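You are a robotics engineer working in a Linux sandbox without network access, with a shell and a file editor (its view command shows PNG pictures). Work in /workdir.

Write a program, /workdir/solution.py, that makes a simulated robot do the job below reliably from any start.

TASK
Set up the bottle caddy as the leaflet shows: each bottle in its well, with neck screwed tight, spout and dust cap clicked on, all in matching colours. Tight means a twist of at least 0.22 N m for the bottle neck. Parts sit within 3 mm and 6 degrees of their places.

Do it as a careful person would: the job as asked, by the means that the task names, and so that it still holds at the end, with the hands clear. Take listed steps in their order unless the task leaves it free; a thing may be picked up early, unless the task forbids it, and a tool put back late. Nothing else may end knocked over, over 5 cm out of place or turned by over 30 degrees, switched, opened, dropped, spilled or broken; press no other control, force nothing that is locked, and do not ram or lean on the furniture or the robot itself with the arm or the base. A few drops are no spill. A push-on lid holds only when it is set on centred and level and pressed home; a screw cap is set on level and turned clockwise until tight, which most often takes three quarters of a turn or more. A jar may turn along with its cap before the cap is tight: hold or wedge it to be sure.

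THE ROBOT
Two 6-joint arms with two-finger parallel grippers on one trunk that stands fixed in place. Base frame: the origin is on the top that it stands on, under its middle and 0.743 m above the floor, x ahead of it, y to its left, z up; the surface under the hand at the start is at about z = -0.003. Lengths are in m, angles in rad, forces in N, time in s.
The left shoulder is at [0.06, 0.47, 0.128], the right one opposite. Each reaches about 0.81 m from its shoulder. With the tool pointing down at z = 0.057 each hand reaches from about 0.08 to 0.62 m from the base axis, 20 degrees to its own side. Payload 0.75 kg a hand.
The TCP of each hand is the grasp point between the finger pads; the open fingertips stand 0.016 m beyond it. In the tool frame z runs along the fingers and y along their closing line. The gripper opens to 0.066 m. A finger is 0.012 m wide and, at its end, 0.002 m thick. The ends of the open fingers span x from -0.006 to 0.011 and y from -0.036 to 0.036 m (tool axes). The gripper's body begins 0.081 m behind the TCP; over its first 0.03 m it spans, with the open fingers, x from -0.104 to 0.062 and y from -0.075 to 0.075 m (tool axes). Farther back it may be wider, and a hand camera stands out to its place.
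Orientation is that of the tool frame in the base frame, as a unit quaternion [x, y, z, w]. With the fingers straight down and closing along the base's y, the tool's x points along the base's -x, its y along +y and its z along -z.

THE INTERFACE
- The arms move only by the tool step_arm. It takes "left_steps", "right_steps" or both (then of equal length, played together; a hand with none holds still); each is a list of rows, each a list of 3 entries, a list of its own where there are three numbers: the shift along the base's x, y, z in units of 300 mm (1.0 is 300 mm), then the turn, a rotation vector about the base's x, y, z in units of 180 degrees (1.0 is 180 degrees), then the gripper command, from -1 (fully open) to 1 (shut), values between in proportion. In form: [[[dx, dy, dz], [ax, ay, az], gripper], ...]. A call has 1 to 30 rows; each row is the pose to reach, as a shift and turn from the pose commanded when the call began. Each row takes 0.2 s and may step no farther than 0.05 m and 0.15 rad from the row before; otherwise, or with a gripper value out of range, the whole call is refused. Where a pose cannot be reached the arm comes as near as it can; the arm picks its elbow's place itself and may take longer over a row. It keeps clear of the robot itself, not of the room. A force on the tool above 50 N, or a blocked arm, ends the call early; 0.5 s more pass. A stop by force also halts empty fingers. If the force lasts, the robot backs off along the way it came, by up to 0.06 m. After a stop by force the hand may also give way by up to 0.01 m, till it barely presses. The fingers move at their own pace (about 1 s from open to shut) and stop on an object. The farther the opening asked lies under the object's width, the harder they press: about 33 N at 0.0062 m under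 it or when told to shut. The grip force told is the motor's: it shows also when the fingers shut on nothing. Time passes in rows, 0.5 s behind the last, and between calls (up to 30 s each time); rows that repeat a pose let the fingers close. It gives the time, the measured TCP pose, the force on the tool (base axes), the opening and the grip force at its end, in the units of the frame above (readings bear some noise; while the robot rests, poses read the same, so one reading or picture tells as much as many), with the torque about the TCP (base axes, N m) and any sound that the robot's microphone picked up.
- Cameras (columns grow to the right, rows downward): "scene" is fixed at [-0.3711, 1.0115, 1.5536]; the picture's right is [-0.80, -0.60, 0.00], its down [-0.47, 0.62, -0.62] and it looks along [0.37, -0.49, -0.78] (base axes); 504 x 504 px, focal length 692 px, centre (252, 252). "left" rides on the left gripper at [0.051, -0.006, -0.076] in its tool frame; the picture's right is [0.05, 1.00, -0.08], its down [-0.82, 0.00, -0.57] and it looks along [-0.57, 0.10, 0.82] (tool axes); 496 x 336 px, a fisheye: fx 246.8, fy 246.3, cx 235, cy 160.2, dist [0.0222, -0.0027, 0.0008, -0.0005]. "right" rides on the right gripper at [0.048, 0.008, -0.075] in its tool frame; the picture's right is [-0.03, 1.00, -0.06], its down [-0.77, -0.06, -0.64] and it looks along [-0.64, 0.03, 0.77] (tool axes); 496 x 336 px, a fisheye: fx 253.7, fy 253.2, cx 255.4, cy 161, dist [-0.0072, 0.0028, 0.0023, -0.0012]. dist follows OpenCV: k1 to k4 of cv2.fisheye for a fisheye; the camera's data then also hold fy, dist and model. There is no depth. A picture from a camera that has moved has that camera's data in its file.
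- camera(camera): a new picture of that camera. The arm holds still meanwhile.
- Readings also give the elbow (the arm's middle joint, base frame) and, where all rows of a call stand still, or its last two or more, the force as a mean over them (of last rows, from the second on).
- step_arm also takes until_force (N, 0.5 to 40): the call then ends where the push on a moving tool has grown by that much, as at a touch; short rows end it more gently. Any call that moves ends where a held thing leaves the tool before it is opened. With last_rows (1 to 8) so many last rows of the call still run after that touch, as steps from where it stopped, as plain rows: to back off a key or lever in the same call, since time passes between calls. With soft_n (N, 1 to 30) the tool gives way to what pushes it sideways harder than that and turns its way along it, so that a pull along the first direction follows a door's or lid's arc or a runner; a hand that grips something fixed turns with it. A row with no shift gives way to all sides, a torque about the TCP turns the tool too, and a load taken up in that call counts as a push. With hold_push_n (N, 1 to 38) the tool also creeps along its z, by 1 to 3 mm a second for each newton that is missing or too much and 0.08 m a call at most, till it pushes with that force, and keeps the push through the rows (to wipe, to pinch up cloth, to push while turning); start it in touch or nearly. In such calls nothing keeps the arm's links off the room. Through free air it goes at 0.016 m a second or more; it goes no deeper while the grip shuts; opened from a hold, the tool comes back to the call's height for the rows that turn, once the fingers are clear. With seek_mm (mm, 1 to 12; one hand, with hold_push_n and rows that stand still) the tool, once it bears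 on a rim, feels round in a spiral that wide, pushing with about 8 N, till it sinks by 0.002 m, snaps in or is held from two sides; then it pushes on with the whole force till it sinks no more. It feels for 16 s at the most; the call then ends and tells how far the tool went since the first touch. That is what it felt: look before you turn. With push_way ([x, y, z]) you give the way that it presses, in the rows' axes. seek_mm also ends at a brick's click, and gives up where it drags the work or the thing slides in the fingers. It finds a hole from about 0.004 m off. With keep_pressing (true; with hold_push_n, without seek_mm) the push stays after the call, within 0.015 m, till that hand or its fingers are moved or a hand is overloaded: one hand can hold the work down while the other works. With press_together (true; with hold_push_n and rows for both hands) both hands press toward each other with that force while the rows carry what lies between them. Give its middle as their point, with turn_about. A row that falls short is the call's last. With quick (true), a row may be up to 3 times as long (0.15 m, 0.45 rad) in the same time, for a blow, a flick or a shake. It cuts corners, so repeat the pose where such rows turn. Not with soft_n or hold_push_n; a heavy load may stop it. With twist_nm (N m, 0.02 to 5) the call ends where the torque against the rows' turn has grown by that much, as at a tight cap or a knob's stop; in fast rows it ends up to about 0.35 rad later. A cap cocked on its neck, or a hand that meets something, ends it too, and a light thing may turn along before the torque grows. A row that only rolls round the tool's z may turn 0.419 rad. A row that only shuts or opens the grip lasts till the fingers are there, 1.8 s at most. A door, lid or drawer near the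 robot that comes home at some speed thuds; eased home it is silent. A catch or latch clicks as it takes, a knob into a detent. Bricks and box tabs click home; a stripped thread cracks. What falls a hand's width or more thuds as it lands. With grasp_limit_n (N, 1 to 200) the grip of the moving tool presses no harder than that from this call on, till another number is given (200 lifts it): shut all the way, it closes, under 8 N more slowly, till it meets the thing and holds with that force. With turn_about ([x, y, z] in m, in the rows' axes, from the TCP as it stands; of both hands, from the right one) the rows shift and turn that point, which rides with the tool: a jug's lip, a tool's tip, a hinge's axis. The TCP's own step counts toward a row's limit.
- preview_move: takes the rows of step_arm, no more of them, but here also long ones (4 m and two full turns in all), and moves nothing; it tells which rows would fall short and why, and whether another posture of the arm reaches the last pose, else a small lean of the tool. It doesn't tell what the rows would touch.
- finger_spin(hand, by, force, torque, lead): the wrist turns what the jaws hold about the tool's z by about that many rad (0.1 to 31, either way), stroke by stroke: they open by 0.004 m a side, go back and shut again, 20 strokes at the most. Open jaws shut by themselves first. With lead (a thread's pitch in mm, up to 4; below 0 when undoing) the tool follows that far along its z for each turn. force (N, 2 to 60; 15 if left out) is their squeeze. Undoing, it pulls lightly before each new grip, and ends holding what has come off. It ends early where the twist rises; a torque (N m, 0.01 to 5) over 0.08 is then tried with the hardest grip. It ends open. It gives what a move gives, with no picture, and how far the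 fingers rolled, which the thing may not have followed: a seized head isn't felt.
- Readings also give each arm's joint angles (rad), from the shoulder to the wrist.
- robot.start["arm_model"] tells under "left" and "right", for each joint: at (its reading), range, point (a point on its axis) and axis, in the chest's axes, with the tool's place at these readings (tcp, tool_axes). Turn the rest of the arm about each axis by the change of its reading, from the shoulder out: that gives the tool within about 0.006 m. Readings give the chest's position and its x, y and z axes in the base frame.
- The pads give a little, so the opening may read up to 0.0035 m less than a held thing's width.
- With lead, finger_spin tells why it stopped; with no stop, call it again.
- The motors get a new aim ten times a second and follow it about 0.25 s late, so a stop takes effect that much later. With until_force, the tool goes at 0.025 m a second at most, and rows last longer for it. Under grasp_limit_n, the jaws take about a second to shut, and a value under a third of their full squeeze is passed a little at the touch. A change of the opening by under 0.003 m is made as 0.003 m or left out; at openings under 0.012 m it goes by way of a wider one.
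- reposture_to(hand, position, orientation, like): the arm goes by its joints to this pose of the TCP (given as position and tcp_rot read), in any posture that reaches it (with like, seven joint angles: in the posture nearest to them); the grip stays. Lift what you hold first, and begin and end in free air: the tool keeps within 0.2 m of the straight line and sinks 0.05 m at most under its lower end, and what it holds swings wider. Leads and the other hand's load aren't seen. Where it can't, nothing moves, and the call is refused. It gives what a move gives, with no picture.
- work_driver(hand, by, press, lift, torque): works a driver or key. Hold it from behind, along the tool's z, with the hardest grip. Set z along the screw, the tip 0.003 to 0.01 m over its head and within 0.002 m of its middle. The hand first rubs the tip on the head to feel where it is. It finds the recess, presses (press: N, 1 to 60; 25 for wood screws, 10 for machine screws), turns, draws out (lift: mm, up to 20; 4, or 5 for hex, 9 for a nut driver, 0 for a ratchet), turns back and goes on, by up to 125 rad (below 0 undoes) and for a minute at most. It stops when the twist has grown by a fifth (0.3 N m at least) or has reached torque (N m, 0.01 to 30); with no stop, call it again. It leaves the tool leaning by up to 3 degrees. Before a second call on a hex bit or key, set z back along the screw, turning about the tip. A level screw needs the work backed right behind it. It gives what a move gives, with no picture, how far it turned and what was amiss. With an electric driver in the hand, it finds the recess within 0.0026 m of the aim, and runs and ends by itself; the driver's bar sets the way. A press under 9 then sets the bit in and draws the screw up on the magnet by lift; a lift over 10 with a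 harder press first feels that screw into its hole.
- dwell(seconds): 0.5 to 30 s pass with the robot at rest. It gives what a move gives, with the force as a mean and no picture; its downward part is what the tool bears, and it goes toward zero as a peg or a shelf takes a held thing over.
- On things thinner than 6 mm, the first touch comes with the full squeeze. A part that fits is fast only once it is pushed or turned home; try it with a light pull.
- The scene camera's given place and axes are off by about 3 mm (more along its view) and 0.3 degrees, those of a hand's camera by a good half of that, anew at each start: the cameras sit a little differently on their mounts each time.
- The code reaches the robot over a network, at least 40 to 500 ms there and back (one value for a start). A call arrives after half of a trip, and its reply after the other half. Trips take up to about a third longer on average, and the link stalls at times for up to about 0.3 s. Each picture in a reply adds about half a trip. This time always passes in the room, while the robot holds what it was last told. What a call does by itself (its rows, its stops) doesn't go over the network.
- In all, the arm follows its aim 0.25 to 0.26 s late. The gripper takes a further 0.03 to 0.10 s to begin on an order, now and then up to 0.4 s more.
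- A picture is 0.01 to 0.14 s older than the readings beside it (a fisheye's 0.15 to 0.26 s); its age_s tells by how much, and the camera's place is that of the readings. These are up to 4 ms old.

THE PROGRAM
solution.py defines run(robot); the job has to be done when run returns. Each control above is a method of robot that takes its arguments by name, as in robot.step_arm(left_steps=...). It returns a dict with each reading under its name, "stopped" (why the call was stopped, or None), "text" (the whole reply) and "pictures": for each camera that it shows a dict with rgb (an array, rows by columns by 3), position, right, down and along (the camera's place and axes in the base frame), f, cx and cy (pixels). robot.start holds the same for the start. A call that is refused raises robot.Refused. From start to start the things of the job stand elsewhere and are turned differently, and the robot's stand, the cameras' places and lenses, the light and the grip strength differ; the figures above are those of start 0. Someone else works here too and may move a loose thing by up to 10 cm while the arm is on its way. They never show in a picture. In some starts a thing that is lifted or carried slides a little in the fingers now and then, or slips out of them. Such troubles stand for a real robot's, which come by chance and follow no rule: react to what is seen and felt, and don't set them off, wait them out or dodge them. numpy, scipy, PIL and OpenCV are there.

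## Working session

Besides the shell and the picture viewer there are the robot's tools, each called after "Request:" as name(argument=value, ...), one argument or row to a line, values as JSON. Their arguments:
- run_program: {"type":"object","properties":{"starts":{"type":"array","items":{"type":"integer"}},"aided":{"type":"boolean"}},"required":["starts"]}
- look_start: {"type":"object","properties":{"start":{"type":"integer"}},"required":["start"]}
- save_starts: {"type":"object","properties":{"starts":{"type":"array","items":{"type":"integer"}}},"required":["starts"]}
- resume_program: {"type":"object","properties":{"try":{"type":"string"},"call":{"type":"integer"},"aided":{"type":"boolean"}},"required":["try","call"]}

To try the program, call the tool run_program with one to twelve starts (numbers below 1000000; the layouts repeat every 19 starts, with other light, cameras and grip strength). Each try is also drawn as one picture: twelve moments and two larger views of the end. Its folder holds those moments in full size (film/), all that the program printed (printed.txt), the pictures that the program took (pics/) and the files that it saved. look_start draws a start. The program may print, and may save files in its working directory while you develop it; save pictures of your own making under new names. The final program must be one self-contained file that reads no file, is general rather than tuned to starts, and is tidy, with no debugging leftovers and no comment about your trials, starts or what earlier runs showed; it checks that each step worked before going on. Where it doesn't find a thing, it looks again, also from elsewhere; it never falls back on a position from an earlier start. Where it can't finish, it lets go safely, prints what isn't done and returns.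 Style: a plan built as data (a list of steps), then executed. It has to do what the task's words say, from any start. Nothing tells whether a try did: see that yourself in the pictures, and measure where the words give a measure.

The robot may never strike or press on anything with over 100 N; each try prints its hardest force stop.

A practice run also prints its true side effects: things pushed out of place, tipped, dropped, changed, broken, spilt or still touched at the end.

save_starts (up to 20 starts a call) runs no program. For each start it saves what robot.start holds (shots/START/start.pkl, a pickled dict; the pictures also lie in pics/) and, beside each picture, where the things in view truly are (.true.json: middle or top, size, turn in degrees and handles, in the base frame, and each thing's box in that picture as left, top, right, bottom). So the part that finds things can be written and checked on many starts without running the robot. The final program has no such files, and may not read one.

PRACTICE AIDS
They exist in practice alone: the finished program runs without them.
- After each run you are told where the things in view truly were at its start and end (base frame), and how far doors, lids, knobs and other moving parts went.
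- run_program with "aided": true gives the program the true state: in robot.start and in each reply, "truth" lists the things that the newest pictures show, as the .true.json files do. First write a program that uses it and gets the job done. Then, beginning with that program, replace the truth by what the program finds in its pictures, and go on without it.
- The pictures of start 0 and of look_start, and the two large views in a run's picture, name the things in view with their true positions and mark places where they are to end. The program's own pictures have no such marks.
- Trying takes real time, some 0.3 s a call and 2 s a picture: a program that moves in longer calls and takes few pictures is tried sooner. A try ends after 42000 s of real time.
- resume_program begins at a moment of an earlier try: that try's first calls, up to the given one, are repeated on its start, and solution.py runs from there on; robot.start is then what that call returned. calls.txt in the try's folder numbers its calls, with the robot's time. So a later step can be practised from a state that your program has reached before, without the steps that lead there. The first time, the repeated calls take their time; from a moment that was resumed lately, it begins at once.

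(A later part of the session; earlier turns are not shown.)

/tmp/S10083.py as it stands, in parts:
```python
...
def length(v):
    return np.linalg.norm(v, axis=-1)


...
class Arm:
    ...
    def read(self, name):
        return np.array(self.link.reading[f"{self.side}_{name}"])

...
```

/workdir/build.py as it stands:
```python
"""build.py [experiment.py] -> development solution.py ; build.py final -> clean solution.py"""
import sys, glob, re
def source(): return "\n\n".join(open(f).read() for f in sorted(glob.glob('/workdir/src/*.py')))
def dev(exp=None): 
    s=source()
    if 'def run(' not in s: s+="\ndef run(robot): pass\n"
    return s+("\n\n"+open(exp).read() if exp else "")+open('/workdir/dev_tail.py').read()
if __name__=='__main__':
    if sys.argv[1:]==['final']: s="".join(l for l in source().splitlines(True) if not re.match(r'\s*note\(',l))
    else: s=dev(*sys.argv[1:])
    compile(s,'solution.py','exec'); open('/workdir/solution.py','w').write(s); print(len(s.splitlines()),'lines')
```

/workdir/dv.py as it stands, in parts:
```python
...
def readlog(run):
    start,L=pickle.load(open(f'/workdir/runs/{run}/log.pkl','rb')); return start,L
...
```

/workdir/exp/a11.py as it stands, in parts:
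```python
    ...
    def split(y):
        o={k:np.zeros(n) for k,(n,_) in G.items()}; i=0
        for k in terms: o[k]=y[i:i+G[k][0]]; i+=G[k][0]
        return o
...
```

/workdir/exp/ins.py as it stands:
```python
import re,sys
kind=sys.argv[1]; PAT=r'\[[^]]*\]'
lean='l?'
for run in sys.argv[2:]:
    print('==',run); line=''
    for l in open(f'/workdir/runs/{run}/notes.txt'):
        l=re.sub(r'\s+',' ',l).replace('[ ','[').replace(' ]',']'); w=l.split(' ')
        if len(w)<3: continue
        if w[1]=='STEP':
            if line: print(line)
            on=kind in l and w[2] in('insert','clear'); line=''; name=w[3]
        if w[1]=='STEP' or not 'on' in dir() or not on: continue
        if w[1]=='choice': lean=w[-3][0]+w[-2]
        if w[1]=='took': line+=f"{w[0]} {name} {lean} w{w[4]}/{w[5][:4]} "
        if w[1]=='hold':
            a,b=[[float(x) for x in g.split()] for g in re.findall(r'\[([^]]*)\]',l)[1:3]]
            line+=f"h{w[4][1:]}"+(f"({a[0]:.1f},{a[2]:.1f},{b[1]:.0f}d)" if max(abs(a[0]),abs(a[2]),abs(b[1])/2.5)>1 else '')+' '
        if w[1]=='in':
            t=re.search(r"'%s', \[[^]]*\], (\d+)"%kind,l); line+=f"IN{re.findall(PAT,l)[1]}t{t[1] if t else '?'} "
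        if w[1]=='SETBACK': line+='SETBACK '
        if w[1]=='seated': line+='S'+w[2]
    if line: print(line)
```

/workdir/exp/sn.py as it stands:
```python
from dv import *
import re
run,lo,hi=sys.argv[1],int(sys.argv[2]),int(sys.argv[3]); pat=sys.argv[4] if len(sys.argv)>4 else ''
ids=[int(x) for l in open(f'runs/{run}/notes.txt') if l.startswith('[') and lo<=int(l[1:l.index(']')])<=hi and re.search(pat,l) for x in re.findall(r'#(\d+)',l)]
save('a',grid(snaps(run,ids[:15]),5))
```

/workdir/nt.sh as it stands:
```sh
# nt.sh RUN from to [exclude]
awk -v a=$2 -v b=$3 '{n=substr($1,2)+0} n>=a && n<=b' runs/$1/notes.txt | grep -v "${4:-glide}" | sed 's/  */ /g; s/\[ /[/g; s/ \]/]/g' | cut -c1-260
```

View /workdir/v/b.png

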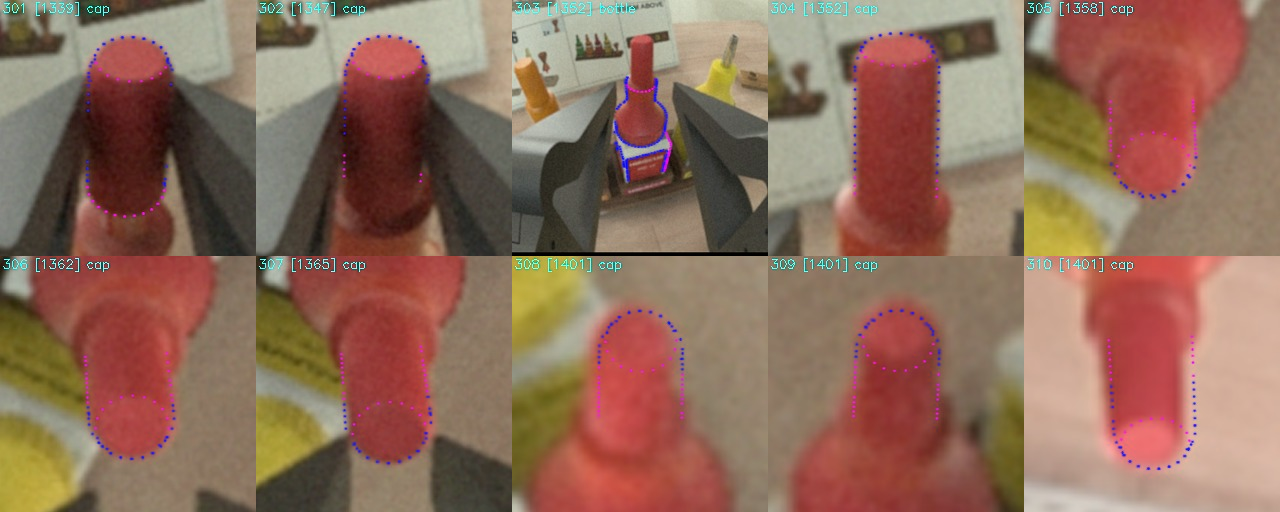

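View /workdir/v/a.png

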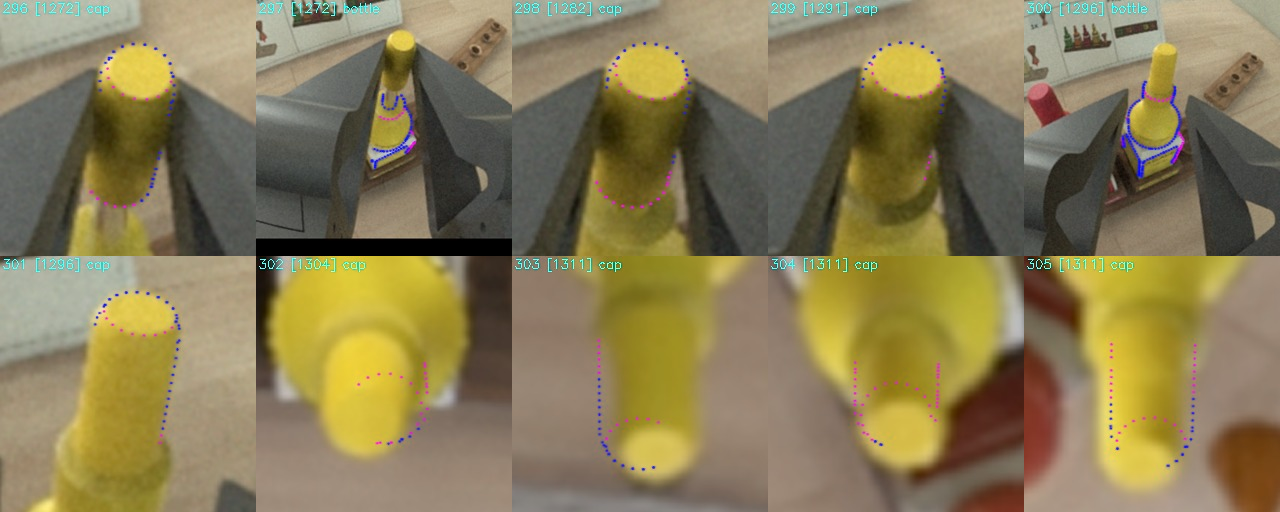

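```bash
cd /workdir && cat > exp/clk.py <<'EOF'
import sys,re,glob
for d in sorted(sum([glob.glob(f'runs/{r}*') for r in sys.argv[1:]],[])):
    out=[];L=open(d+'/notes.txt').read().split('\n');step='';pushes=[]
    for i,l in enumerate(L):
        if 'STEP' in l:
            if step.startswith('click') or snapped if step else 0:
                out.append(f"{step.split()[0][0]}{step.split()[2][0]}:{arm}{lean} n{len(pushes)} {'' if snapped else 'NO '}"+'/'.join(f"{p[5]:.0f}" for p in pushes[-3:]))
            step=' '.join(l.split()[2:5]);pushes=[];snapped=False;arm=lean=''
        if 'choice' in l: arm,lean=l.split()[-2][0],l.split()[-1]
        if ' push ' in l: pushes.append([float(x) for x in re.findall(r'-?\d+\.\d*',l)])
        if 'heard: snap' in l: snapped=True
    print(d[5:],' | '.join(out))
EOF
python3 exp/clk.py 029 031 032; sed -n 1,92p src/30_view.py
```

```text
029_start20 cs:l0 n4 8/9/13 | cs:l0 n3 4/9/10 | cs:r0 n4 -0/2/9 | cc:l0 n7 14/18/20 | cc:l0 n8 10/13/17 | cc:r0 n10 20/14/15
029_start21 cs:l0 n3 4/8/10 | cs:l0 n6 8/10/12 | cs:l0 n10 18/15/22 | cs:r0 n5 4/8/8 | cc:l0 n10 21/22/24 | cc:l0 n12 18/22/21 | cc:l-7 n15 26/22/31 | cc:r0 n8 8/10/18
029_start22 cs:r0 n8 20/22/25 | cs:l0 n4 11/14/18 | cs:l0 n8 12/18/14 | cc:l0 n13 23/29/35 | cc:r0 n11 25/29/28 | cc:l0 n14 17/22/32
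029_start24 cs:l0 n8 19/21/24 | cs:l0 n9 16/17/24 | cs:l-7 n11 19/22/26 | cs:r0 n10 22/22/32 | cc:l0 n11 25/29/29 | cc:l0 n11 16/24/27 | cc:l-15 n9 11/15/14 | cc:r0 n12 18/25/26
029_start26 cs:l0 n4 11/12/13 | cs:l0 n5 8/13/11 | cs:l-7 n9 14/17/23 | cs:r0 n6 4/12/13 | cc:l0 n10 20/20/29 | cc:l0 n14 29/29/31 | cc:l-15 n11 18/14/20 | cc:r0 n9 13/15/22
029_start27 cs:l0 n7 9/14/16 | cs:l7 n8 14/14/14 | cs:r0 n5 1/8/8 | cs:r0 n5 11/9/8 | ic:l52 n0  | cc: n0 NO  | cc:l-15 n4 -4/3/11 | cc:r0 n5 10/7/4
029_start29 cs:l0 n10 24/27/30 | cs:l0 n11 29/24/23 | cs:l-7 n13 21/24/24 | cs:r0 n11 18/18/28 | cc:l0 n7 11/13/20 | cc:l0 n7 13/16/11 | cc:l-15 n10 14/18/15 | cc:r0 n9 8/11/21
029_start30 cs:l0 n8 15/19/20 | cs:r0 n7 13/14/19 | cs:r0 n7 17/17/21 | cs:l0 n7 16/14/19 | cc:l0 n10 17/21/24 | cc:r-7 n8 3/10/17 | cc:r0 n9 12/18/22
031_start26 cs:l0 n6 9/10/14 | cs:l-7 n11 13/20/22 | cs:r0 n6 11/9/18 | cs:l0 n5 9/12/14 | cc:l0 n9 15/18/28 | cc:l0 n13 24/25/26 | cc:l-15 n10 16/21/22 | cc:r0 n12 18/24/28
031_start27 cs:l0 n8 12/19/21 | cs:l7 n9 15/13/22 | cs:r0 n6 12/10/8 | cs:r0 n4 5/11/13 | cc:l0 n5 5/-1/13 | cc:l-15 n7 3/7/11 | cc:r0 n7 4/6/7 | cc:r0 n4 1/9/11
031_start31 cs:l0 n5 8/9/9 | cs:l0 n5 14/13/14 | cs:l0 n5 1/13/7 | cs:r0 n5 5/11/13 | cc:l0 n9 17/20/20 | cc:l-7 n11 18/25/18 | cc:r0 n7 4/12/12 | cc:l0 n8 20/22/26
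031_start32 cs:l0 n10 21/25/23 | cs:l0 n12 28/31/29 | cs:r0 n10 23/27/27 | cs:r0 n9 19/19/30 | cc:l0 n4 8/10/9 | ic:r52 n0  | cc: n0 NO  | cc:l0 n3 4/7/9 | cc:r-7 n4 1/-1/11
031_start33 cs:l0 n10 23/29/29 | cs:l0 n5 0/9/8 | cs:r-7 n8 10/10/19 | cs:r0 n7 14/12/13 | cc:l0 n4 4/7/8 | cc:l0 n6 3/9/13 | cc:r-15 n5 0/6/16 | cc:r0 n5 11/12/11
032_start34 cs:l0 n9 20/22/30 | cs:l0 n13 30/32/44 | cs:l0 n13 18/20/24 | cs:r0 n12 20/27/27 | cc:l0 n9 16/24/24 | cc:l0 n13 24/27/29 | cc:l-7 n18 NO 32/33/42 | cc:r0 n9 13/20/19
032_start35 cs:l0 n8 21/24/25 | cs:l0 n11 21/25/28 | cs:r0 n13 18/25/35 | cs:r0 n7 13/17/16 | cc:l0 n9 15/16/15 | cc:r-7 n9 14/18/14 | cc:r0 n8 11/14/17 | cc:l0 n8 10/12/15
032_start36 cs:l0 n6 11/14/18 | cs:l0 n5 14/14/15 | cs:l0 n8 11/15/15 | cs:r0 n8 12/20/18 | cc:l0 n8 14/18/24 | cc:l0 n11 22/24/25 | cc:r0 n14 22/23/34 | cc:l0 n11 25/19/20
032_start37 cs:l0 n9 15/19/22 | cs:l0 n14 27/29/28 | cs:r0 n13 20/22/30 | cc:l0 n6 11/8/9 | cc:l7 n10 16/22/20 | cc:r0 n11 15/26/28
032_start39 cs:l0 n8 15/20/21 | cs:l0 n13 24/26/30 | cs:r0 n11 24/22/21 | cs:r0 n9 19/25/27 | cc:l0 n8 6/12/18 | cc:r0 n7 14/9/6 | cc:r0 n0 NO  | cc:l0 n8 10/9/12
032_start41 cs:l0 n4 8/12/10 | cs:l0 n8 13/18/24 | cs:r0 n5 8/8/12 | cs:r0 n4 4/10/16 | cc:l0 n7 10/13/13 | cc:l0 n13 15/18/25 | cc:r0 n10 20/19/26 | cc:r0 n7 13/20/18
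032_start49 cs:l0 n10 20/25/26 | cs:l0 n14 26/27/31 | cs:r0 n11 24/27/28 | cs:r0 n11 28/28/28 | cc:l0 n6 8/8/10 | cc:l0 n10 12/19/23 | cc:r-7 n8 6/14/14 | cc:r0 n6 12/15/18
# ---------------------------------------------------------------- pictures

def wedge(*levels):
    """The planes round some rectangles, each given as z, least and most x, least and most y in mm."""
    corners = [[x, y, z] for z, *sides in levels for x in sides[:2] for y in sides[2:]]
    return np.resize(np.unique(ConvexHull(np.multiply(corners, MM)).equations.round(6), axis=0), (12, 4))


FINGER = np.array([wedge((16, -2, 9, 0, 2), (-30, -20, 21, 3, 21), (-62, -32, 32, 5, 33)),
                   wedge((-46, -24, 27, 20, 52), (-85, -24, 27, 5, 52)),
                   wedge((-77, -45, 20, -40, 80), (-105, -120, 20, -40, 80))])


def camera_pose(picture):
    axes = np.column_stack([picture["right"], picture["down"], picture["along"]])
    return pose(Rotation.from_matrix(axes).as_matrix(), picture["position"])


class View:
    """A hand camera's picture, with the arm's state when it was taken."""

    def __init__(self, arm, picture):
        self.arm, self.rgb, self.width = arm, picture["rgb"], arm.width
        self.focal = np.array([picture["f"], picture["fy"]])
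        self.centre = np.array([picture["cx"], picture["cy"]]) - 0.5
        self.lens = np.append(np.array(picture["dist"])[::-1], 1)
        self.reading = arm.joints_for(shift(arm.footing) @ camera_pose(picture) @ inverse(arm.told_mount))
        self.patches, self.load, self.hold = {}, arm.load, arm.hold
        self.place()

    def place(self):
        self.tool = self.arm.tool(self.reading + self.arm.offset)
        self.pose = self.tool @ self.arm.mount

    @property
    def eye(self):
        return self.pose[:3, 3]

    def pixels(self, local):
        """Where points given in the camera's frame show."""
        radius = length(local[..., :2]) + 1e-12
        angle = np.arctan2(radius, local[..., 2])
        bent = angle * np.polyval(self.lens, np.minimum(angle, 1.3) ** 2)
        return local[..., :2] * (bent / radius)[..., None] * self.focal + self.centre

    def project(self, points):
        return self.pixels((points - self.eye) @ self.pose[:3, :3])

    def bearings(self, pixels):
        """Unit rays through pixels, in the camera's frame."""
        flat = (pixels - self.centre) / self.focal
        angle = bent = length(flat) + 1e-12
        for _ in range(4):
            angle = bent / np.polyval(self.lens, np.minimum(angle, 1.3) ** 2)
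        return np.concatenate([flat * (np.sin(angle) / bent)[..., None], np.cos(angle)[..., None]], -1)

    def rays(self, pixels):
        return self.bearings(pixels) @ self.pose[:3, :3].T

    def in_field(self, pixels, margin=2):
        inside = ((pixels > margin) & (pixels < np.array(self.rgb.shape[1::-1]) - 1 - margin)).all(-1)
        return inside & (length((pixels - self.centre) / self.focal) < 1.04)

    def to_fingers(self, rays, grown=0.5 * MM):
        """How far each ray runs till it meets the camera's own gripper."""
        eye, rays = self.arm.mount[:3, 3], rays @ self.tool[:3, :3]
        return np.min([entry(FINGER, eye * mirror - Y * self.width / 2, rays * mirror, grown).min(0)
                       for mirror in ([1, 1, 1], [1, -1, 1])], 0)

    def sees(self, points, things=(), grown=1.5 * MM):
        """Which points are in the picture, with neither the fingers nor these things in front of them."""
        rays, distance = unit(points - self.eye), length(points - self.eye)
        seen = self.in_field(self.project(points))
        seen[seen] = self.to_fingers(rays[seen]) > distance[seen]
        for thing in things:
            thing = thing.at(self.tool @ self.hold) if thing is self.load else thing
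            near = seen & (length(np.cross(rays, thing.centre - self.eye)) < thing.reach)
            if near.any():
                seen[near] = thing.entry(self.eye, rays[near], grown).min(0) > distance[near]
        return seen

    def clear_mask(self):
        rows, columns = np.indices(self.rgb.shape[:2])[:, 2::4, 2::4]
        pixels = np.column_stack([columns.ravel(), rows.ravel()])
        clear = self.in_field(pixels, 0) & np.isinf(self.to_fingers(self.rays(pixels), 2 * MM))
        return np.kron(clear.reshape(rows.shape), np.ones((4, 4), np.uint8))

    def colours(self, pixels):
        """The white-balanced colours at any pixels, whole or not."""
        flat = np.resize(pixels.astype(np.float32), (pixels.size // 2048 + 1, 1024, 2))
        found = cv2.remap(self.rgb, flat, None, cv2.INTER_LINEAR, borderMode=cv2.BORDER_REPLICATE)
        return found.reshape(-1, 3)[:pixels.size // 2].reshape(pixels.shape[:-1] + (3,)) * self.arm.balance
```

```bash
cd /workdir && sh nt.sh 032_start37 222 345 "glide\|settle\|^\[[0-9]*\]        yellow"; ./py exp/sn.py 032_start37 300 345 "."
```

```text
[224] refit yellow bottle 2 0.68 [-0.1 0.3 0.] [-0.1 -0. -0.5] #43
[229] refit yellow bottle 2 0.57 [-0.5 -0.6 -0.2] [-0.1 -0. 0.6] #44
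[230] took yellow bottle 47.6 48.45 32.7 0 [0.7 -1.2 -0.1]
[232] slid? 0.5188 0.5526 0.58
[232] hold yellow bottle 0.52 [1. -0.2 -1.3] [-0.3 -0.2 0.1] #45
[233] robot: step_arm ['heard: thud', 'stopped in row 8 (left hand): the held thing left the tool; the commanded pose is now the measured one']
[234] SETBACK insert yellow bottle the left arm did not get there: stopped in row 8 (left hand): the held thing left the tool; the commanded pose is now the measured one
[243] relocate yellow bottle [0.0, 0.0, 0.09] [0.3931 0.0025 0.2103] [0.4096 -0.0849 0.0511] [0.0056 -0.0068 1.] ['#46', '#47', '#48']
[243] STEP insert yellow bottle checkpoint 243
[311] None
[311] caddy [0.3124 -0.0362 -0.0039] [0.1081 -0.0174 -5.4928] 1.015 0.5924
[311] found yellow bottle 0.08888 [0.407 -0.0733 0.0482] [0.0292 0.0116 0.9995]
[311] found yellow bottle 0.08888 [0.407 -0.0733 0.0482] [0.0292 0.0116 0.9995]
[311] found yellow bottle 0.4555 [0.4091 -0.0793 0.0207] [0.0573 -0.9979 -0.0305]
[311] choice yellow bottle [inf, 5.9] right -52
[315] refit yellow bottle 1 0.63 [-0. 0.2 -1.3] [0.7 -1.4 -0.2] #49
[320] refit yellow bottle 2 0.65 [-0.2 -0.8 0.] [-1.2 0.3 0.1] #50
[323] refit yellow bottle 2 0.77 [-0.1 -0.8 0.3] [-1.1 0.5 0.1] #51
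[324] lower -0.1492 [-0.1 1.9 1.5] [-3.9 -3.1 1.7]
[325] lower -2.149 [0.2 1.8 -1.1] [-3. -2.8 2.1]
[326] took yellow bottle 47.6 48.45 32.9 0 [-1.8 -1.3 0.5]
[328] hold yellow bottle 0.82 [-0.6 -0. -0.5] [0.1 -0.5 -0.] #52
[331] pushed? 0 0
[331] caddy 0 [0. 0. 0.] -5.489
[333] hold yellow bottle 0.82 [-0.1 0. 0.2] [-0. 0. 0.1] #53
[333] refit walnut caddy 1 0 [0. 0. 0.] [0. 0. 0.] #54
[333] SETBACK insert yellow bottle the walnut caddy is not where it should be
[333] choice yellow bottle [5.6, 24.2, 36.0] right -52
[337] hold yellow bottle 0.82 [-0. -0.1 -0.] [0.1 -0.1 -0.] #55
[339] lower 6 [-0.8 0.2 6.9] [1.3 1.3 2.8]
[340] lower 2 [-0.8 1.4 6.] [0.4 -1.2 9.6]
[341] eased 2.8 [-0.8 1.4 6.] [-0.2 0.1 4.1]
[343] released 0.8114 -1.087 [-0.7 -2.3 -0.5]
[345] refit yellow bottle 1 0.76 [0.6 -0.4 -1.2] [-0.2 0.3 -0.4] #56
```

View /workdir/v/a.png

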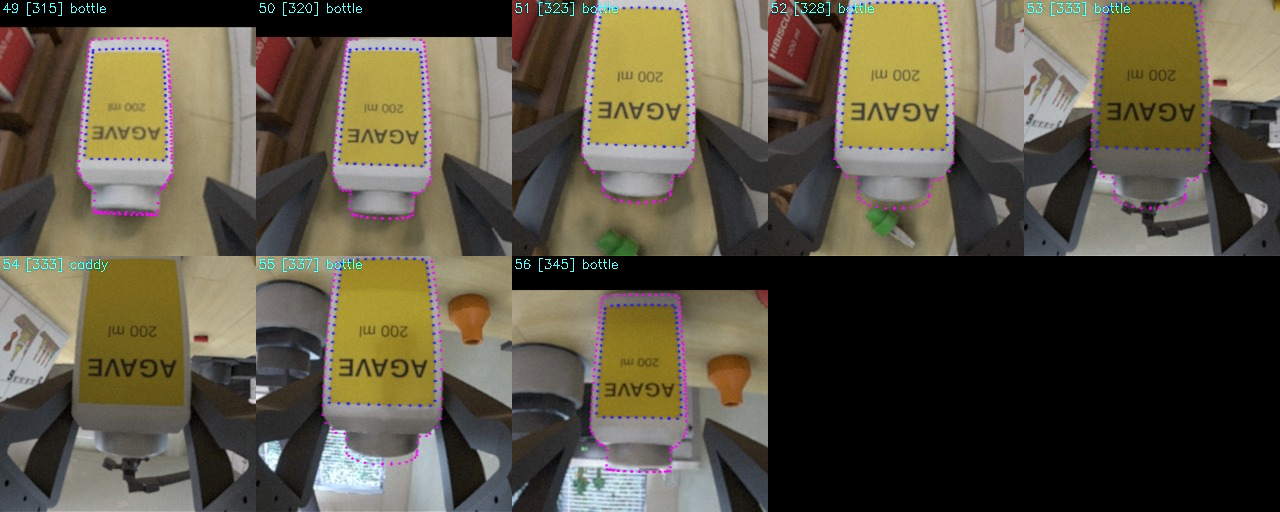

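```bash
cd /workdir && sh nt.sh 032_start37 385 412 "glide\|settle\|^\[[0-9]*\]        yellow" | tail -12; sh nt.sh 032_start37 560 580 "glide\|settle"; sh nt.sh 032_start37 678 735 "glide\|settle\|^\[[0-9]*\]        yellow"; ./py exp/sn.py 032_start37 695 735 "."
```

```text
[560] robot: step_arm ['stopped in row 14 (left hand): the torque grew by the amount asked; the commanded pose is now the measured one']
[561] stroke 1.306 3.927 -0.02217 46.4 [0.9 -2.7 1.2]
[562] inch 1.364 0.1928 46.4
[563] inch 1.437 0.2522 46.4
[564] inch 1.456 0.4627 46.4
[567] released 0.619 0.9294 [1.7 -2.8 0.]
[569] refit orange bottle 1 0.24 [0.5 1.1 -0.1] [0. 0. 0.3] #96
[570] seated 0.63 [1. 5.3 0.6] 0.961 #97 ([('bottle', [326, 36, 72], 0), ('neck', [326, 36, 138], 0)], array([320.3, 37.7, 134.6]))
[570] SETBACK tighten orange neck the orange neck does not sit right
[577] relocate orange neck [0.68, 0.68] [0.3203 0.0377 0.1346] [0.3201 0.0372 0.1352] [0.0139 0.0203 0.9997] ['#98', '#99', '#100']
[577] refit orange bottle 3 0.77 [1.5 4.8 2.1] [0. -0. -0.1] #101
[578] seated 0.69 [0.3 0.4 -2.2] 1.418 #102 ([('bottle', [326, 36, 72], 0), ('neck', [326, 36, 138], 0)], array([320.1, 37.2, 135.2]))
[578] caddy 0.69 [0.9 4.7 0.] -5.586
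[578] STEP insert red neck checkpoint 578
[578] choice red neck [4.7, 1.8] right -7
[680] refit yellow neck 1 0.61 [-1.3 1.6 -2.7] [0. 0. 0.2] #123
[682] refit yellow neck 2 0.57 [0.1 -0.1 0.6] [0. 0. -0.3] #124
[687] refit yellow neck 2 0.51 [-0.2 -0.1 0.7] [0. -0. -0.3] #125
[688] lower 1.259 [-0.3 0. 1.3] [-2.3 -0.3 4.5]
[689] lower -0.7409 [-0.2 0. 1.3] [-4.1 -1.1 4.9]
[690] lower -2.741 [0.3 0.1 0.8] [-4.3 -0.8 9.1]
[691] eased -1.941 [0.2 0.1 1.3] [-7.3 0.1 5.1]
[692] took yellow neck 48 48.04 12.3 0 [-2.2 0. 6.5]
[694] slid? 0.4961 0.5536 0.58
[694] hold yellow neck 0.5 [0.7 -0.3 -1.1] [0.2 -1.3 -0.] #126
[697] caddy 0.55 [-0. -0.2 -0.] -5.414
[699] hold yellow neck 0.71 [1.1 -0. -1.4] [-0.2 -1.1 0.] #127
[699] refit yellow bottle 1 0.82 [1.5 0.8 1.2] [-0. 0. 0.1] #128
[702] hold yellow neck 0.71 [0.2 0. -0.2] [-0.1 -0.1 0.] #129
[702] refit yellow bottle 1 0.81 [0. -0.6 -0.3] [-0. 0. 0.1] #130
[707] hold yellow neck 0.66 [-0.3 0. 0.2] [-0.1 -0.2 0.] #131
[707] refit yellow bottle 1 0.81 [0.1 0.7 0.2] [0. 0. -0.2] #132
[709] lower 9.578 [1.9 2. 13.] [-0.8 -1.4 2.4]
[710] lower 5.578 [1.9 2. 9.3] [0.2 1.3 3.1]
[711] lower 1.578 [1.9 2.8 7.4] [0.6 1.5 5.4]
[712] lower -2.422 [0.4 3.2 3.9] [-0.6 1.3 6.8]
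[713] lower -6.363 [0.4 3.6 2.3] [0.7 1.5 10.7]
[714] eased -5.563 [0.6 3.7 2.2] [1.4 1.8 8.5]
[715] eased -4.563 [0.7 3.7 2.2] [-2.3 -3.4 4.3]
[716] slid? 0.449 0.5834 0.6565
[716] hold yellow neck 0.45 [0.4 0.2 -1.8] [0. -4.1 0.] #133
[717] in 2 [1.5 2.7 5.9] 2.976 ([('bottle', [312, -120, 72], 0), ('neck', [314, -114, 146], 8)], array([306.9, -117.4, 142.1]))
[719] released 0.07998 -0.5798 [0.8 1.3 1.8]
[721] refit yellow bottle 1 0.08 [-0.2 1.4 -0.1] [-0. -0. -0.] #134
[721] SETBACK insert yellow neck the yellow bottle is not where it should be
[727] relocate yellow neck [0.07, 0.07, 0.03] [0.3069 -0.1174 0.1421] [0.3069 -0.1175 0.1408] [0.1054 -0.0297 0.994] ['#135', '#136', '#137']
[727] STEP insert green neck checkpoint 727
[727] choice green neck [inf, 5.4] right -22
[732] refit green neck 1 0.79 [0.4 -1.1 -2.] [-0. 0. -0.2] #138
[734] refit green neck 2 0.78 [-0.1 0. 0.1] [-0. 0. 0.] #139
```

View /workdir/v/a.png

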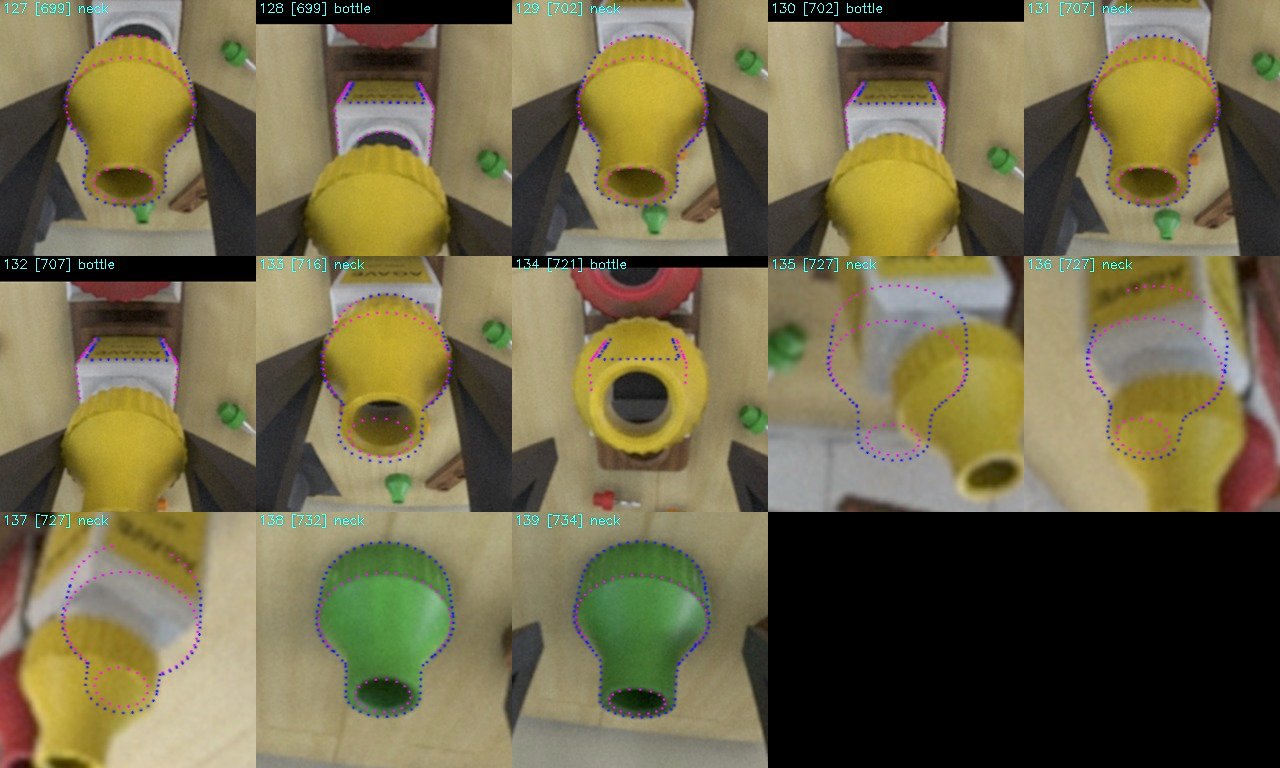

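```bash
cd /workdir && cat dv.py && cat > exp/tr.py <<'EOF'
from dv import *
run,lo,hi=sys.argv[1],int(sys.argv[2]),int(sys.argv[3])
st,L=readlog(run)
for k in range(lo,hi+1):
    n,kw,o,_=L[k-1]
    if isinstance(o,str): print(k,n,o); continue
    side=next((s for s in('left','right') if s+'_steps' in kw or kw.get('camera')==s or kw.get('hand')==s))
    if side+'_position' in o: p=np.array(o[side+'_position'])
    line=f"{k} {n[:6]} {side[0]} "
    if side+'_position' in o: line+=f"{(p*1e3).round(1)} w{o[side+'_gripper_width']*1e3:.1f} F{o[side+'_force']} "
    if 'truth' in o and n=='camera': line+=str([(t['name'].split()[-1],(np.array(t['centre'])*1e3).round(1).tolist(),t['tilt']) for t in o['truth'] if length(np.array(t['centre'])[:2]-p[:2])<0.045])
    print(line)
EOF
./py exp/tr.py 032_start37 697 722
```

```text
import sys, importlib
sys.path.insert(0,'/workdir')
import build, os
open(f'/tmp/S{os.getpid()}.py','w').write(build.dev(os.environ.get('EXP')))
sys.path.insert(0,'/tmp'); S=importlib.import_module(f'S{os.getpid()}'); S.ECHO=True
sys.modules['S']=S
for _v in list(vars(S).values()):
    if isinstance(_v,type) and _v.__module__==S.__name__: _v.__module__='S'
from lib0 import load, save, truth0, rd, grid, plot, pickle, json
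globals().update({k:v for k,v in vars(S).items() if not k.startswith('__')})
def readlog(run):
    start,L=pickle.load(open(f'/workdir/runs/{run}/log.pkl','rb')); return start,L
class Done(BaseException): pass
class Replay:
    class Refused(Exception): pass
    def __init__(s,run,upto=10**9): s.run=run; s.start,s.L=readlog(run); s.i=0; s.upto=upto; s.files=picfiles(run,s.L)
    def __getattr__(s,name):
        if name.startswith('__'): raise AttributeError(name)
        def call(**kw):
            if s.i>=min(len(s.L),s.upto): raise Done()
            n,k,o,t=s.L[s.i]; s.i+=1; S.LOG.append(s.L[s.i-1])
            if n!=name or set(k)!=set(kw) or k.get('camera')!=kw.get('camera'): print('DIVERGED',s.i,n,name); raise Done()
            if isinstance(o,str): raise s.Refused(o)
            return {**o,'pictures':{c:{**p,'rgb':rd(s.files[s.i])} for c,p in o['pictures'].items()}}
        return call

import glob,types
def picfiles(run,L):
    F=sorted([f for f in glob.glob(f'/workdir/runs/{run}/pics/*.png') if not f.split('/')[-1].startswith('000_')],key=lambda f:int(f.split('/')[-1].split('_')[0]))
    return dict(zip([i+1 for i,l in enumerate(L) if l[0]=='camera'],F))
def allviews(run,ncal=20):
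    start,L=readlog(run); F=picfiles(run,L); link=Link(types.SimpleNamespace(start=start)); arms=[Arm(link,'left'),Arm(link,'right')]; V=[]
    for i,(n,k,o,t) in enumerate(L):
        if isinstance(o,str): continue
        if 'left_position' in o: link.reading=o
        if n=='camera' and k['camera']!='scene' and i+1 in F:
            a=arms[k['camera']=='right']; v=View(a,{**o['pictures'][a.side],'rgb':rd(F[i+1])}); v.i=i+1; v.read=link.reading; v.truth=o.get('truth'); V.append(v)
    P=calibrate(arms,V[:ncal])
    for v in V: v.place()
    return link,arms,V,P
def ortho(v,T,xr,zr,ppm=5,g=10):
    "rectify onto plane x-z of T, mm"
    x,z=np.meshgrid(np.arange(xr[0],xr[1],1/ppm),np.arange(zr[1],zr[0],-1/ppm))
    im=cv2.remap(v.rgb,v.project(carry(T,np.stack([x,0*x,z],-1).reshape(-1,3)*MM)).reshape(x.shape+(2,)).astype('f4'),None,cv2.INTER_CUBIC); im=(255*(im/255)**.75).astype('u1')
    for a in range(-500,500,g):
        for b in range(-500,500,g): cv2.circle(im,(round((a-xr[0])*ppm),round((zr[1]-b)*ppm)),1,(255,0,255) if a==0 or b==0 else (0,0,255),-1)
        if a%(2*g)==0: cv2.putText(im,str(a),(round((a-xr[0])*ppm)-8,12),0,.38,(0,0,255)); cv2.putText(im,str(a),(0,round((zr[1]-a)*ppm)+4),0,.38,(0,0,255))
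    return im
class Fake:
    "kinematic stand-in"
    class Refused(Exception): pass
    def __init__(s,n): s.start=load(n); s.r=dict(s.start); l=Link(s); s.a={k:Arm(l,k) for k in('left','right')}; l.reading=s.r; s.rows=0
    def step_arm(s,**kw):
        for k,a in s.a.items():
            if k+'_steps' in kw:
                m,w,g=kw[k+'_steps'][-1]; s.rows+=len(kw[k+'_steps']); T=a.read_pose(); T=pose(turn(w,np.pi)[:3,:3]@T[:3,:3],T[:3,3]+np.array(m)*.3)
                s.r[k+'_position']=T[:3,3]; s.r[k+'_tcp_rot']=Rotation.from_matrix(T[:3,:3]).as_quat(); s.r[k+'_joint angles']=np.insert(a.joints_for(T)*[-a.sign,1,1,-a.sign,1,-a.sign],2,0)
        return {**s.r,'stopped':None}
    def camera(s,camera): return {'pictures':s.start['pictures']}
def cached(run,n=32):
    f=f'/tmp/c_{run}.pkl'
    if not os.path.exists(f):
        S.ECHO=False; pickle.dump(allviews(run,n),open(f,'wb')); S.ECHO=True
    return pickle.load(open(f,'rb'))
def truths(V):
    out=[]
    for v in V:
        for t in (v.truth or []):
            if not any(o['name']==t['name'] and length(np.subtract(o['centre'],t['centre']))<.01 for o in out): out.append(t)
    return out
def draw(v,things,others=(),s=1,im=None):
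    im=cv2.resize((255*(v.rgb/255)**.8).astype('u1'),None,fx=s,fy=s,interpolation=cv2.INTER_CUBIC) if im is None else im
    for t in things:
        e=outline(t,v,[o for o in others if o is not t])
        for p,c in zip(e.pixels,e.coloured): cv2.circle(im,tuple(((p+.5)*s).astype(int).tolist()),int(s>2),(0,0,255) if c else (255,0,255),-1)
    return im
def zoom(v,t,others=(),n=240,more=()):
    r=t.reach*1.25*v.focal[0]/length(t.centre-v.eye); s=n/2/r; im=draw(v,[t,*more],others,s); c=((v.project(t.centre)+.5)*s); return cv2.getRectSubPix(im,(n,n),tuple(c.round()+.5))
def topdraw(pic,things):
    im=pic.clip(0,255).astype('u1').copy()
    for t in things:
        for p in t.world(t.shape.rings[:,:3]): cv2.circle(im,tuple(((p-GRID[0,0])[:2]/CELL).round().astype(int).tolist()),0,(0,0,255))
    return im.transpose(1,0,2)[::-1,::-1]
def state(run,n=None):
    F=sorted(glob.glob(f'/workdir/runs/{run}/state_*.pkl'),key=lambda f:int(f.split('_')[-1][:-4]))
    return restore(open(F[0] if n is None else f'/workdir/runs/{run}/state_{n}.pkl','rb').read())
def viewsof(run,h,lo=0,hi=10**9):
    start,L=readlog(run); F=picfiles(run,L); V={}; h.link.reading=start
    for i,(n,k,o,t) in enumerate(L):
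        if isinstance(o,str): continue
        if 'left_position' in o: h.link.reading=o
        if n=='camera' and k['camera']!='scene' and i+1 in F and lo<=i+1<=hi:
            a=h.arms[k['camera']=='right']; v=View(a,{**o['pictures'][a.side],'rgb':rd(F[i+1])}); v.read=h.link.reading; v.truth=o.get('truth'); v.qr=a.read_joints(); V[i+1]=v
    return V
def snaps(run,ids,n=5):
    s=pickle.load(open(f'/workdir/runs/{run}/snaps.pkl','rb')); return [cv2.imdecode(s[i],1) for i in ids if i<len(s)]
def pics(run,ids,s=.6):
    start,L=readlog(run); F=picfiles(run,L); out=[]
    for i in ids:
        if i in F:
            im=cv2.resize((255*(rd(F[i])/255)**.8).astype('u1'),None,fx=s,fy=s,interpolation=cv2.INTER_AREA); cv2.putText(im,f"{i} {L[i-1][1]['camera'][0]}",(2,14),0,.5,(0,255,255)); out.append(im)
    return out
def crop(run,ids,r=80,s=1.3):
    st,L=readlog(run); F=picfiles(run,L); out=[]
    for i in ids:
        if i in F:
            im=cv2.resize(rd(F[i])[160-r:160+r,245-r:245+r],None,fx=s,fy=s,interpolation=cv2.INTER_CUBIC); cv2.putText(im,str(i),(2,14),0,.5,(0,255,255)); out.append(im)
    return out
def surveyed(run):
    "first 32 views of a run, calibrated"
    f=f'/tmp/s_{run}.pkl'
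    if not os.path.exists(f):
        start,L=readlog(run); F=picfiles(run,L); link=Link(types.SimpleNamespace(start=start)); arms=[Arm(link,'left'),Arm(link,'right')]; V=[]
        for i,(n,k,o,t) in enumerate(L):
            if isinstance(o,str): continue
            if 'left_position' in o: link.reading=o
            if n=='camera' and i+1 in F:
                a=arms[k['camera']=='right']; v=View(a,{**o['pictures'][a.side],'rgb':rd(F[i+1])}); v.i=i+1; v.truth=o.get('truth'); V.append(v)
                if len(V)==32: break
        e=S.ECHO; S.ECHO=False; P=CALIBRATE(arms,V); S.ECHO=e; link.robot=None; pickle.dump((arms,V,P),open(f,'wb'))
    return pickle.load(open(f,'rb'))
CALIBRATE=calibrateTraceback (most recent call last):
  File "/workdir/exp/tr.py", line 11, in <module>
    if 'truth' in o and n=='camera': line+=str([(t['name'].split()[-1],(np.array(t['centre'])*1e3).round(1).tolist(),t['tilt']) for t in o['truth'] if length(np.array(t['centre'])[:2]-p[:2])<0.045])
                                                                                                                                                                                        ^
NameError: name 'p' is not defined. Did you mean: 'np'?
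```

```bash
cd /workdir && sed -i 's/^st,L=readlog(run)/st,L=readlog(run); p=np.zeros(3)/' exp/tr.py && ./py exp/tr.py 032_start37 697 722; sh nt.sh 032_start37 672 722 "zzz" | grep "settle\|glide\|choice"; python3 exp/ins.py neck 029 031 032 | tail -70
```

```text
697 camera r []
698 step_a r [ 306.6 -117.2  177.1] w47.6 F[1.0, 1.5, -3.3] 
699 camera r [('bottle', [312.0, -120.0, 72.0], 0), ('neck', [309.0, -120.0, 181.0], 1)]
700 step_a r [ 308.6 -116.1  165.7] w47.6 F[4.6, 7.0, 2.5] 
701 step_a r [ 308.8 -117.4  162.7] w47.6 F[5.4, 8.4, 2.0] 
702 camera r [('bottle', [312.0, -120.0, 72.0], 0), ('neck', [312.0, -120.0, 166.0], 2)]
703 step_a r [ 308.8 -119.9  152.8] w47.6 F[3.7, 6.1, 1.2] 
704 step_a r [ 308.3 -119.3  151.8] w47.6 F[4.9, 6.5, 1.5] 
705 step_a r [ 308.1 -119.5  151.8] w47.6 F[-1.1, -0.8, -3.1] 
706 step_a r [ 308.8 -119.3  152.4] w47.6 F[-1.9, -1.9, -2.8] 
707 camera r [('bottle', [312.0, -120.0, 72.0], 0), ('neck', [312.0, -122.0, 156.0], 2)]
708 step_a r [ 309.6 -117.4  152.1] w47.6 F[-1.0, -0.9, -0.2] 
709 step_a r [ 310.8 -115.5  150.6] w47.6 F[-0.8, -1.4, 2.4] 
710 step_a r [ 311.  -115.3  146.7] w47.6 F[0.2, 1.3, 3.1] 
711 step_a r [ 310.8 -114.7  144.9] w47.6 F[0.6, 1.5, 5.4] 
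712 step_a r [ 309.6 -114.1  141.7] w47.6 F[-0.6, 1.3, 6.8] 
713 step_a r [ 309.5 -113.7  139.9] w47.6 F[0.7, 1.5, 10.7] 
714 step_a r [ 309.6 -113.8  139.8] w47.6 F[1.4, 1.8, 8.5] 
715 step_a r [ 309.8 -113.9  139.8] w47.6 F[-2.3, -3.4, 4.3] 
716 camera r [('bottle', [312.0, -120.0, 72.0], 0), ('neck', [314.0, -114.0, 146.0], 8)]
717 camera r [('bottle', [312.0, -120.0, 72.0], 0), ('neck', [314.0, -114.0, 146.0], 8)]
718 step_a r [ 310.5 -114.6  139.8] w65.5 F[0.8, 1.3, 1.8] 
719 camera r [('bottle', [312.0, -111.0, 86.0], 13), ('neck', [315.0, -91.0, 158.0], 13)]
720 step_a r [ 310.4 -113.   174.6] w65.5 F[1.1, -0.1, -4.9] 
721 camera r [('bottle', [312.0, -111.0, 86.0], 13), ('neck', [315.0, -91.0, 158.0], 13)]
722 step_a r [ 213.1 -112.7  275.4] w65.5 F[2.0, 8.7, 4.1] 
[674] glide 6 [0.3 -0.1 -1.] [-0.6 0.9 1.8 -0. -1.6 -0.5]
[676] choice yellow neck [inf, 1.3] right -7
[677] glide 22 [0.4 0.7 -0.9] [2.5 3.4 -2.4 -1.8 1.2 -4.8]
[679] glide 8 [0.2 -0.1 2.7] [-1.2 -4.1 -2.9 1.9 4.9 1.7]
[681] glide 6 [-0.2 -0.7 0.5] [-2.3 -2.3 2.2 1.8 -1.6 -2.6]
[681] settle 0 [0.2 0.7 -0.5]
[683] glide 4 [-0.8 -0.2 0.6] [-1.1 -3.6 4.2 1.3 -1. -1.8]
[686] settle 2 [1.2 -0.1 2.]
[688] glide 2 [-0.3 0. -0.] [0.7 -1. 1.6 -1.6 -0.9 6.9]
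[689] glide 2 [-0.2 0. 2.] [0.7 -4.2 -0.4 -2. 4.3 8.7]
[690] glide 2 [0.3 0.1 3.5] [0.6 -6.1 -3.1 -1.3 7.6 12.3]
[691] glide 2 [0.2 0.1 3.2] [0.6 -5.8 -2.4 -1.2 6.7 11.]
[693] glide 6 [2.4 -0.2 -0.7] [-0.4 3.7 -3.9 0.8 -7. 10.3]
[696] glide 40 [0.2 1.1 0.3] [1.3 -0.5 -0.5 -0.4 -4.8 -1.]
[698] glide 2 [-0.4 0.6 0.4] [1.9 -0.4 -0.7 -0.7 -0.5 -3.2]
[700] glide 4 [-0.1 1.8 2.5] [2.4 2.9 -12.9 0.3 8.8 4.4]
[701] settle 1 [-0.1 -0.4 0.4]
[703] glide 3 [0.2 -1.4 -1.9] [-1.3 2. 3.8 -1.8 0.7 2.8]
[706] settle 2 [0.2 0.6 2.5]
[708] glide 2 [0.7 0.1 0.9] [-1.7 -1.7 -0.7 1.1 -1.8 -2.3]
[708] settle 0 [-0.7 -0.2 -0.9]
[709] glide 2 [1.9 2. 3.4] [-1.3 -0.4 -11.5 0.4 0.8 -2.2]
[710] glide 2 [1.9 2. 3.7] [-1.7 -2.2 -9.7 1.2 -1.3 -3.1]
[711] glide 2 [1.9 2.8 5.9] [-0.8 -5.3 -12.7 1.8 -0.5 -3.9]
[712] glide 2 [0.4 3.2 6.4] [1.1 -5. -14.9 5.1 5.1 1.]
[713] glide 2 [0.4 3.6 8.6] [1.1 -7.8 -18.6 5.9 8.5 6.8]
[714] glide 2 [0.6 3.7 7.8] [1.4 -7. -16.9 4.9 5.2 7.4]
[715] glide 2 [0.7 3.7 6.8] [1.2 -6.2 -14.7 4.9 2.2 7.2]
[720] glide 6 [1.5 1.7 1.8] [-2.2 -0.2 -6.2 3.2 -4.3 0.4]
[722] glide 20 [-0. 0.3 3.1] [1.5 -5.4 -2.8 -2.6 -2.6 -0.8]
== 029Traceback (most recent call last):
  File "/workdir/exp/ins.py", line 6, in <module>
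    for l in open(f'/workdir/runs/{run}/notes.txt'):
             ~~~~^^^^^^^^^^^^^^^^^^^^^^^^^^^^^^^^^^
FileNotFoundError: [Errno 2] No such file or directory: '/workdir/runs/029/notes.txt'
```

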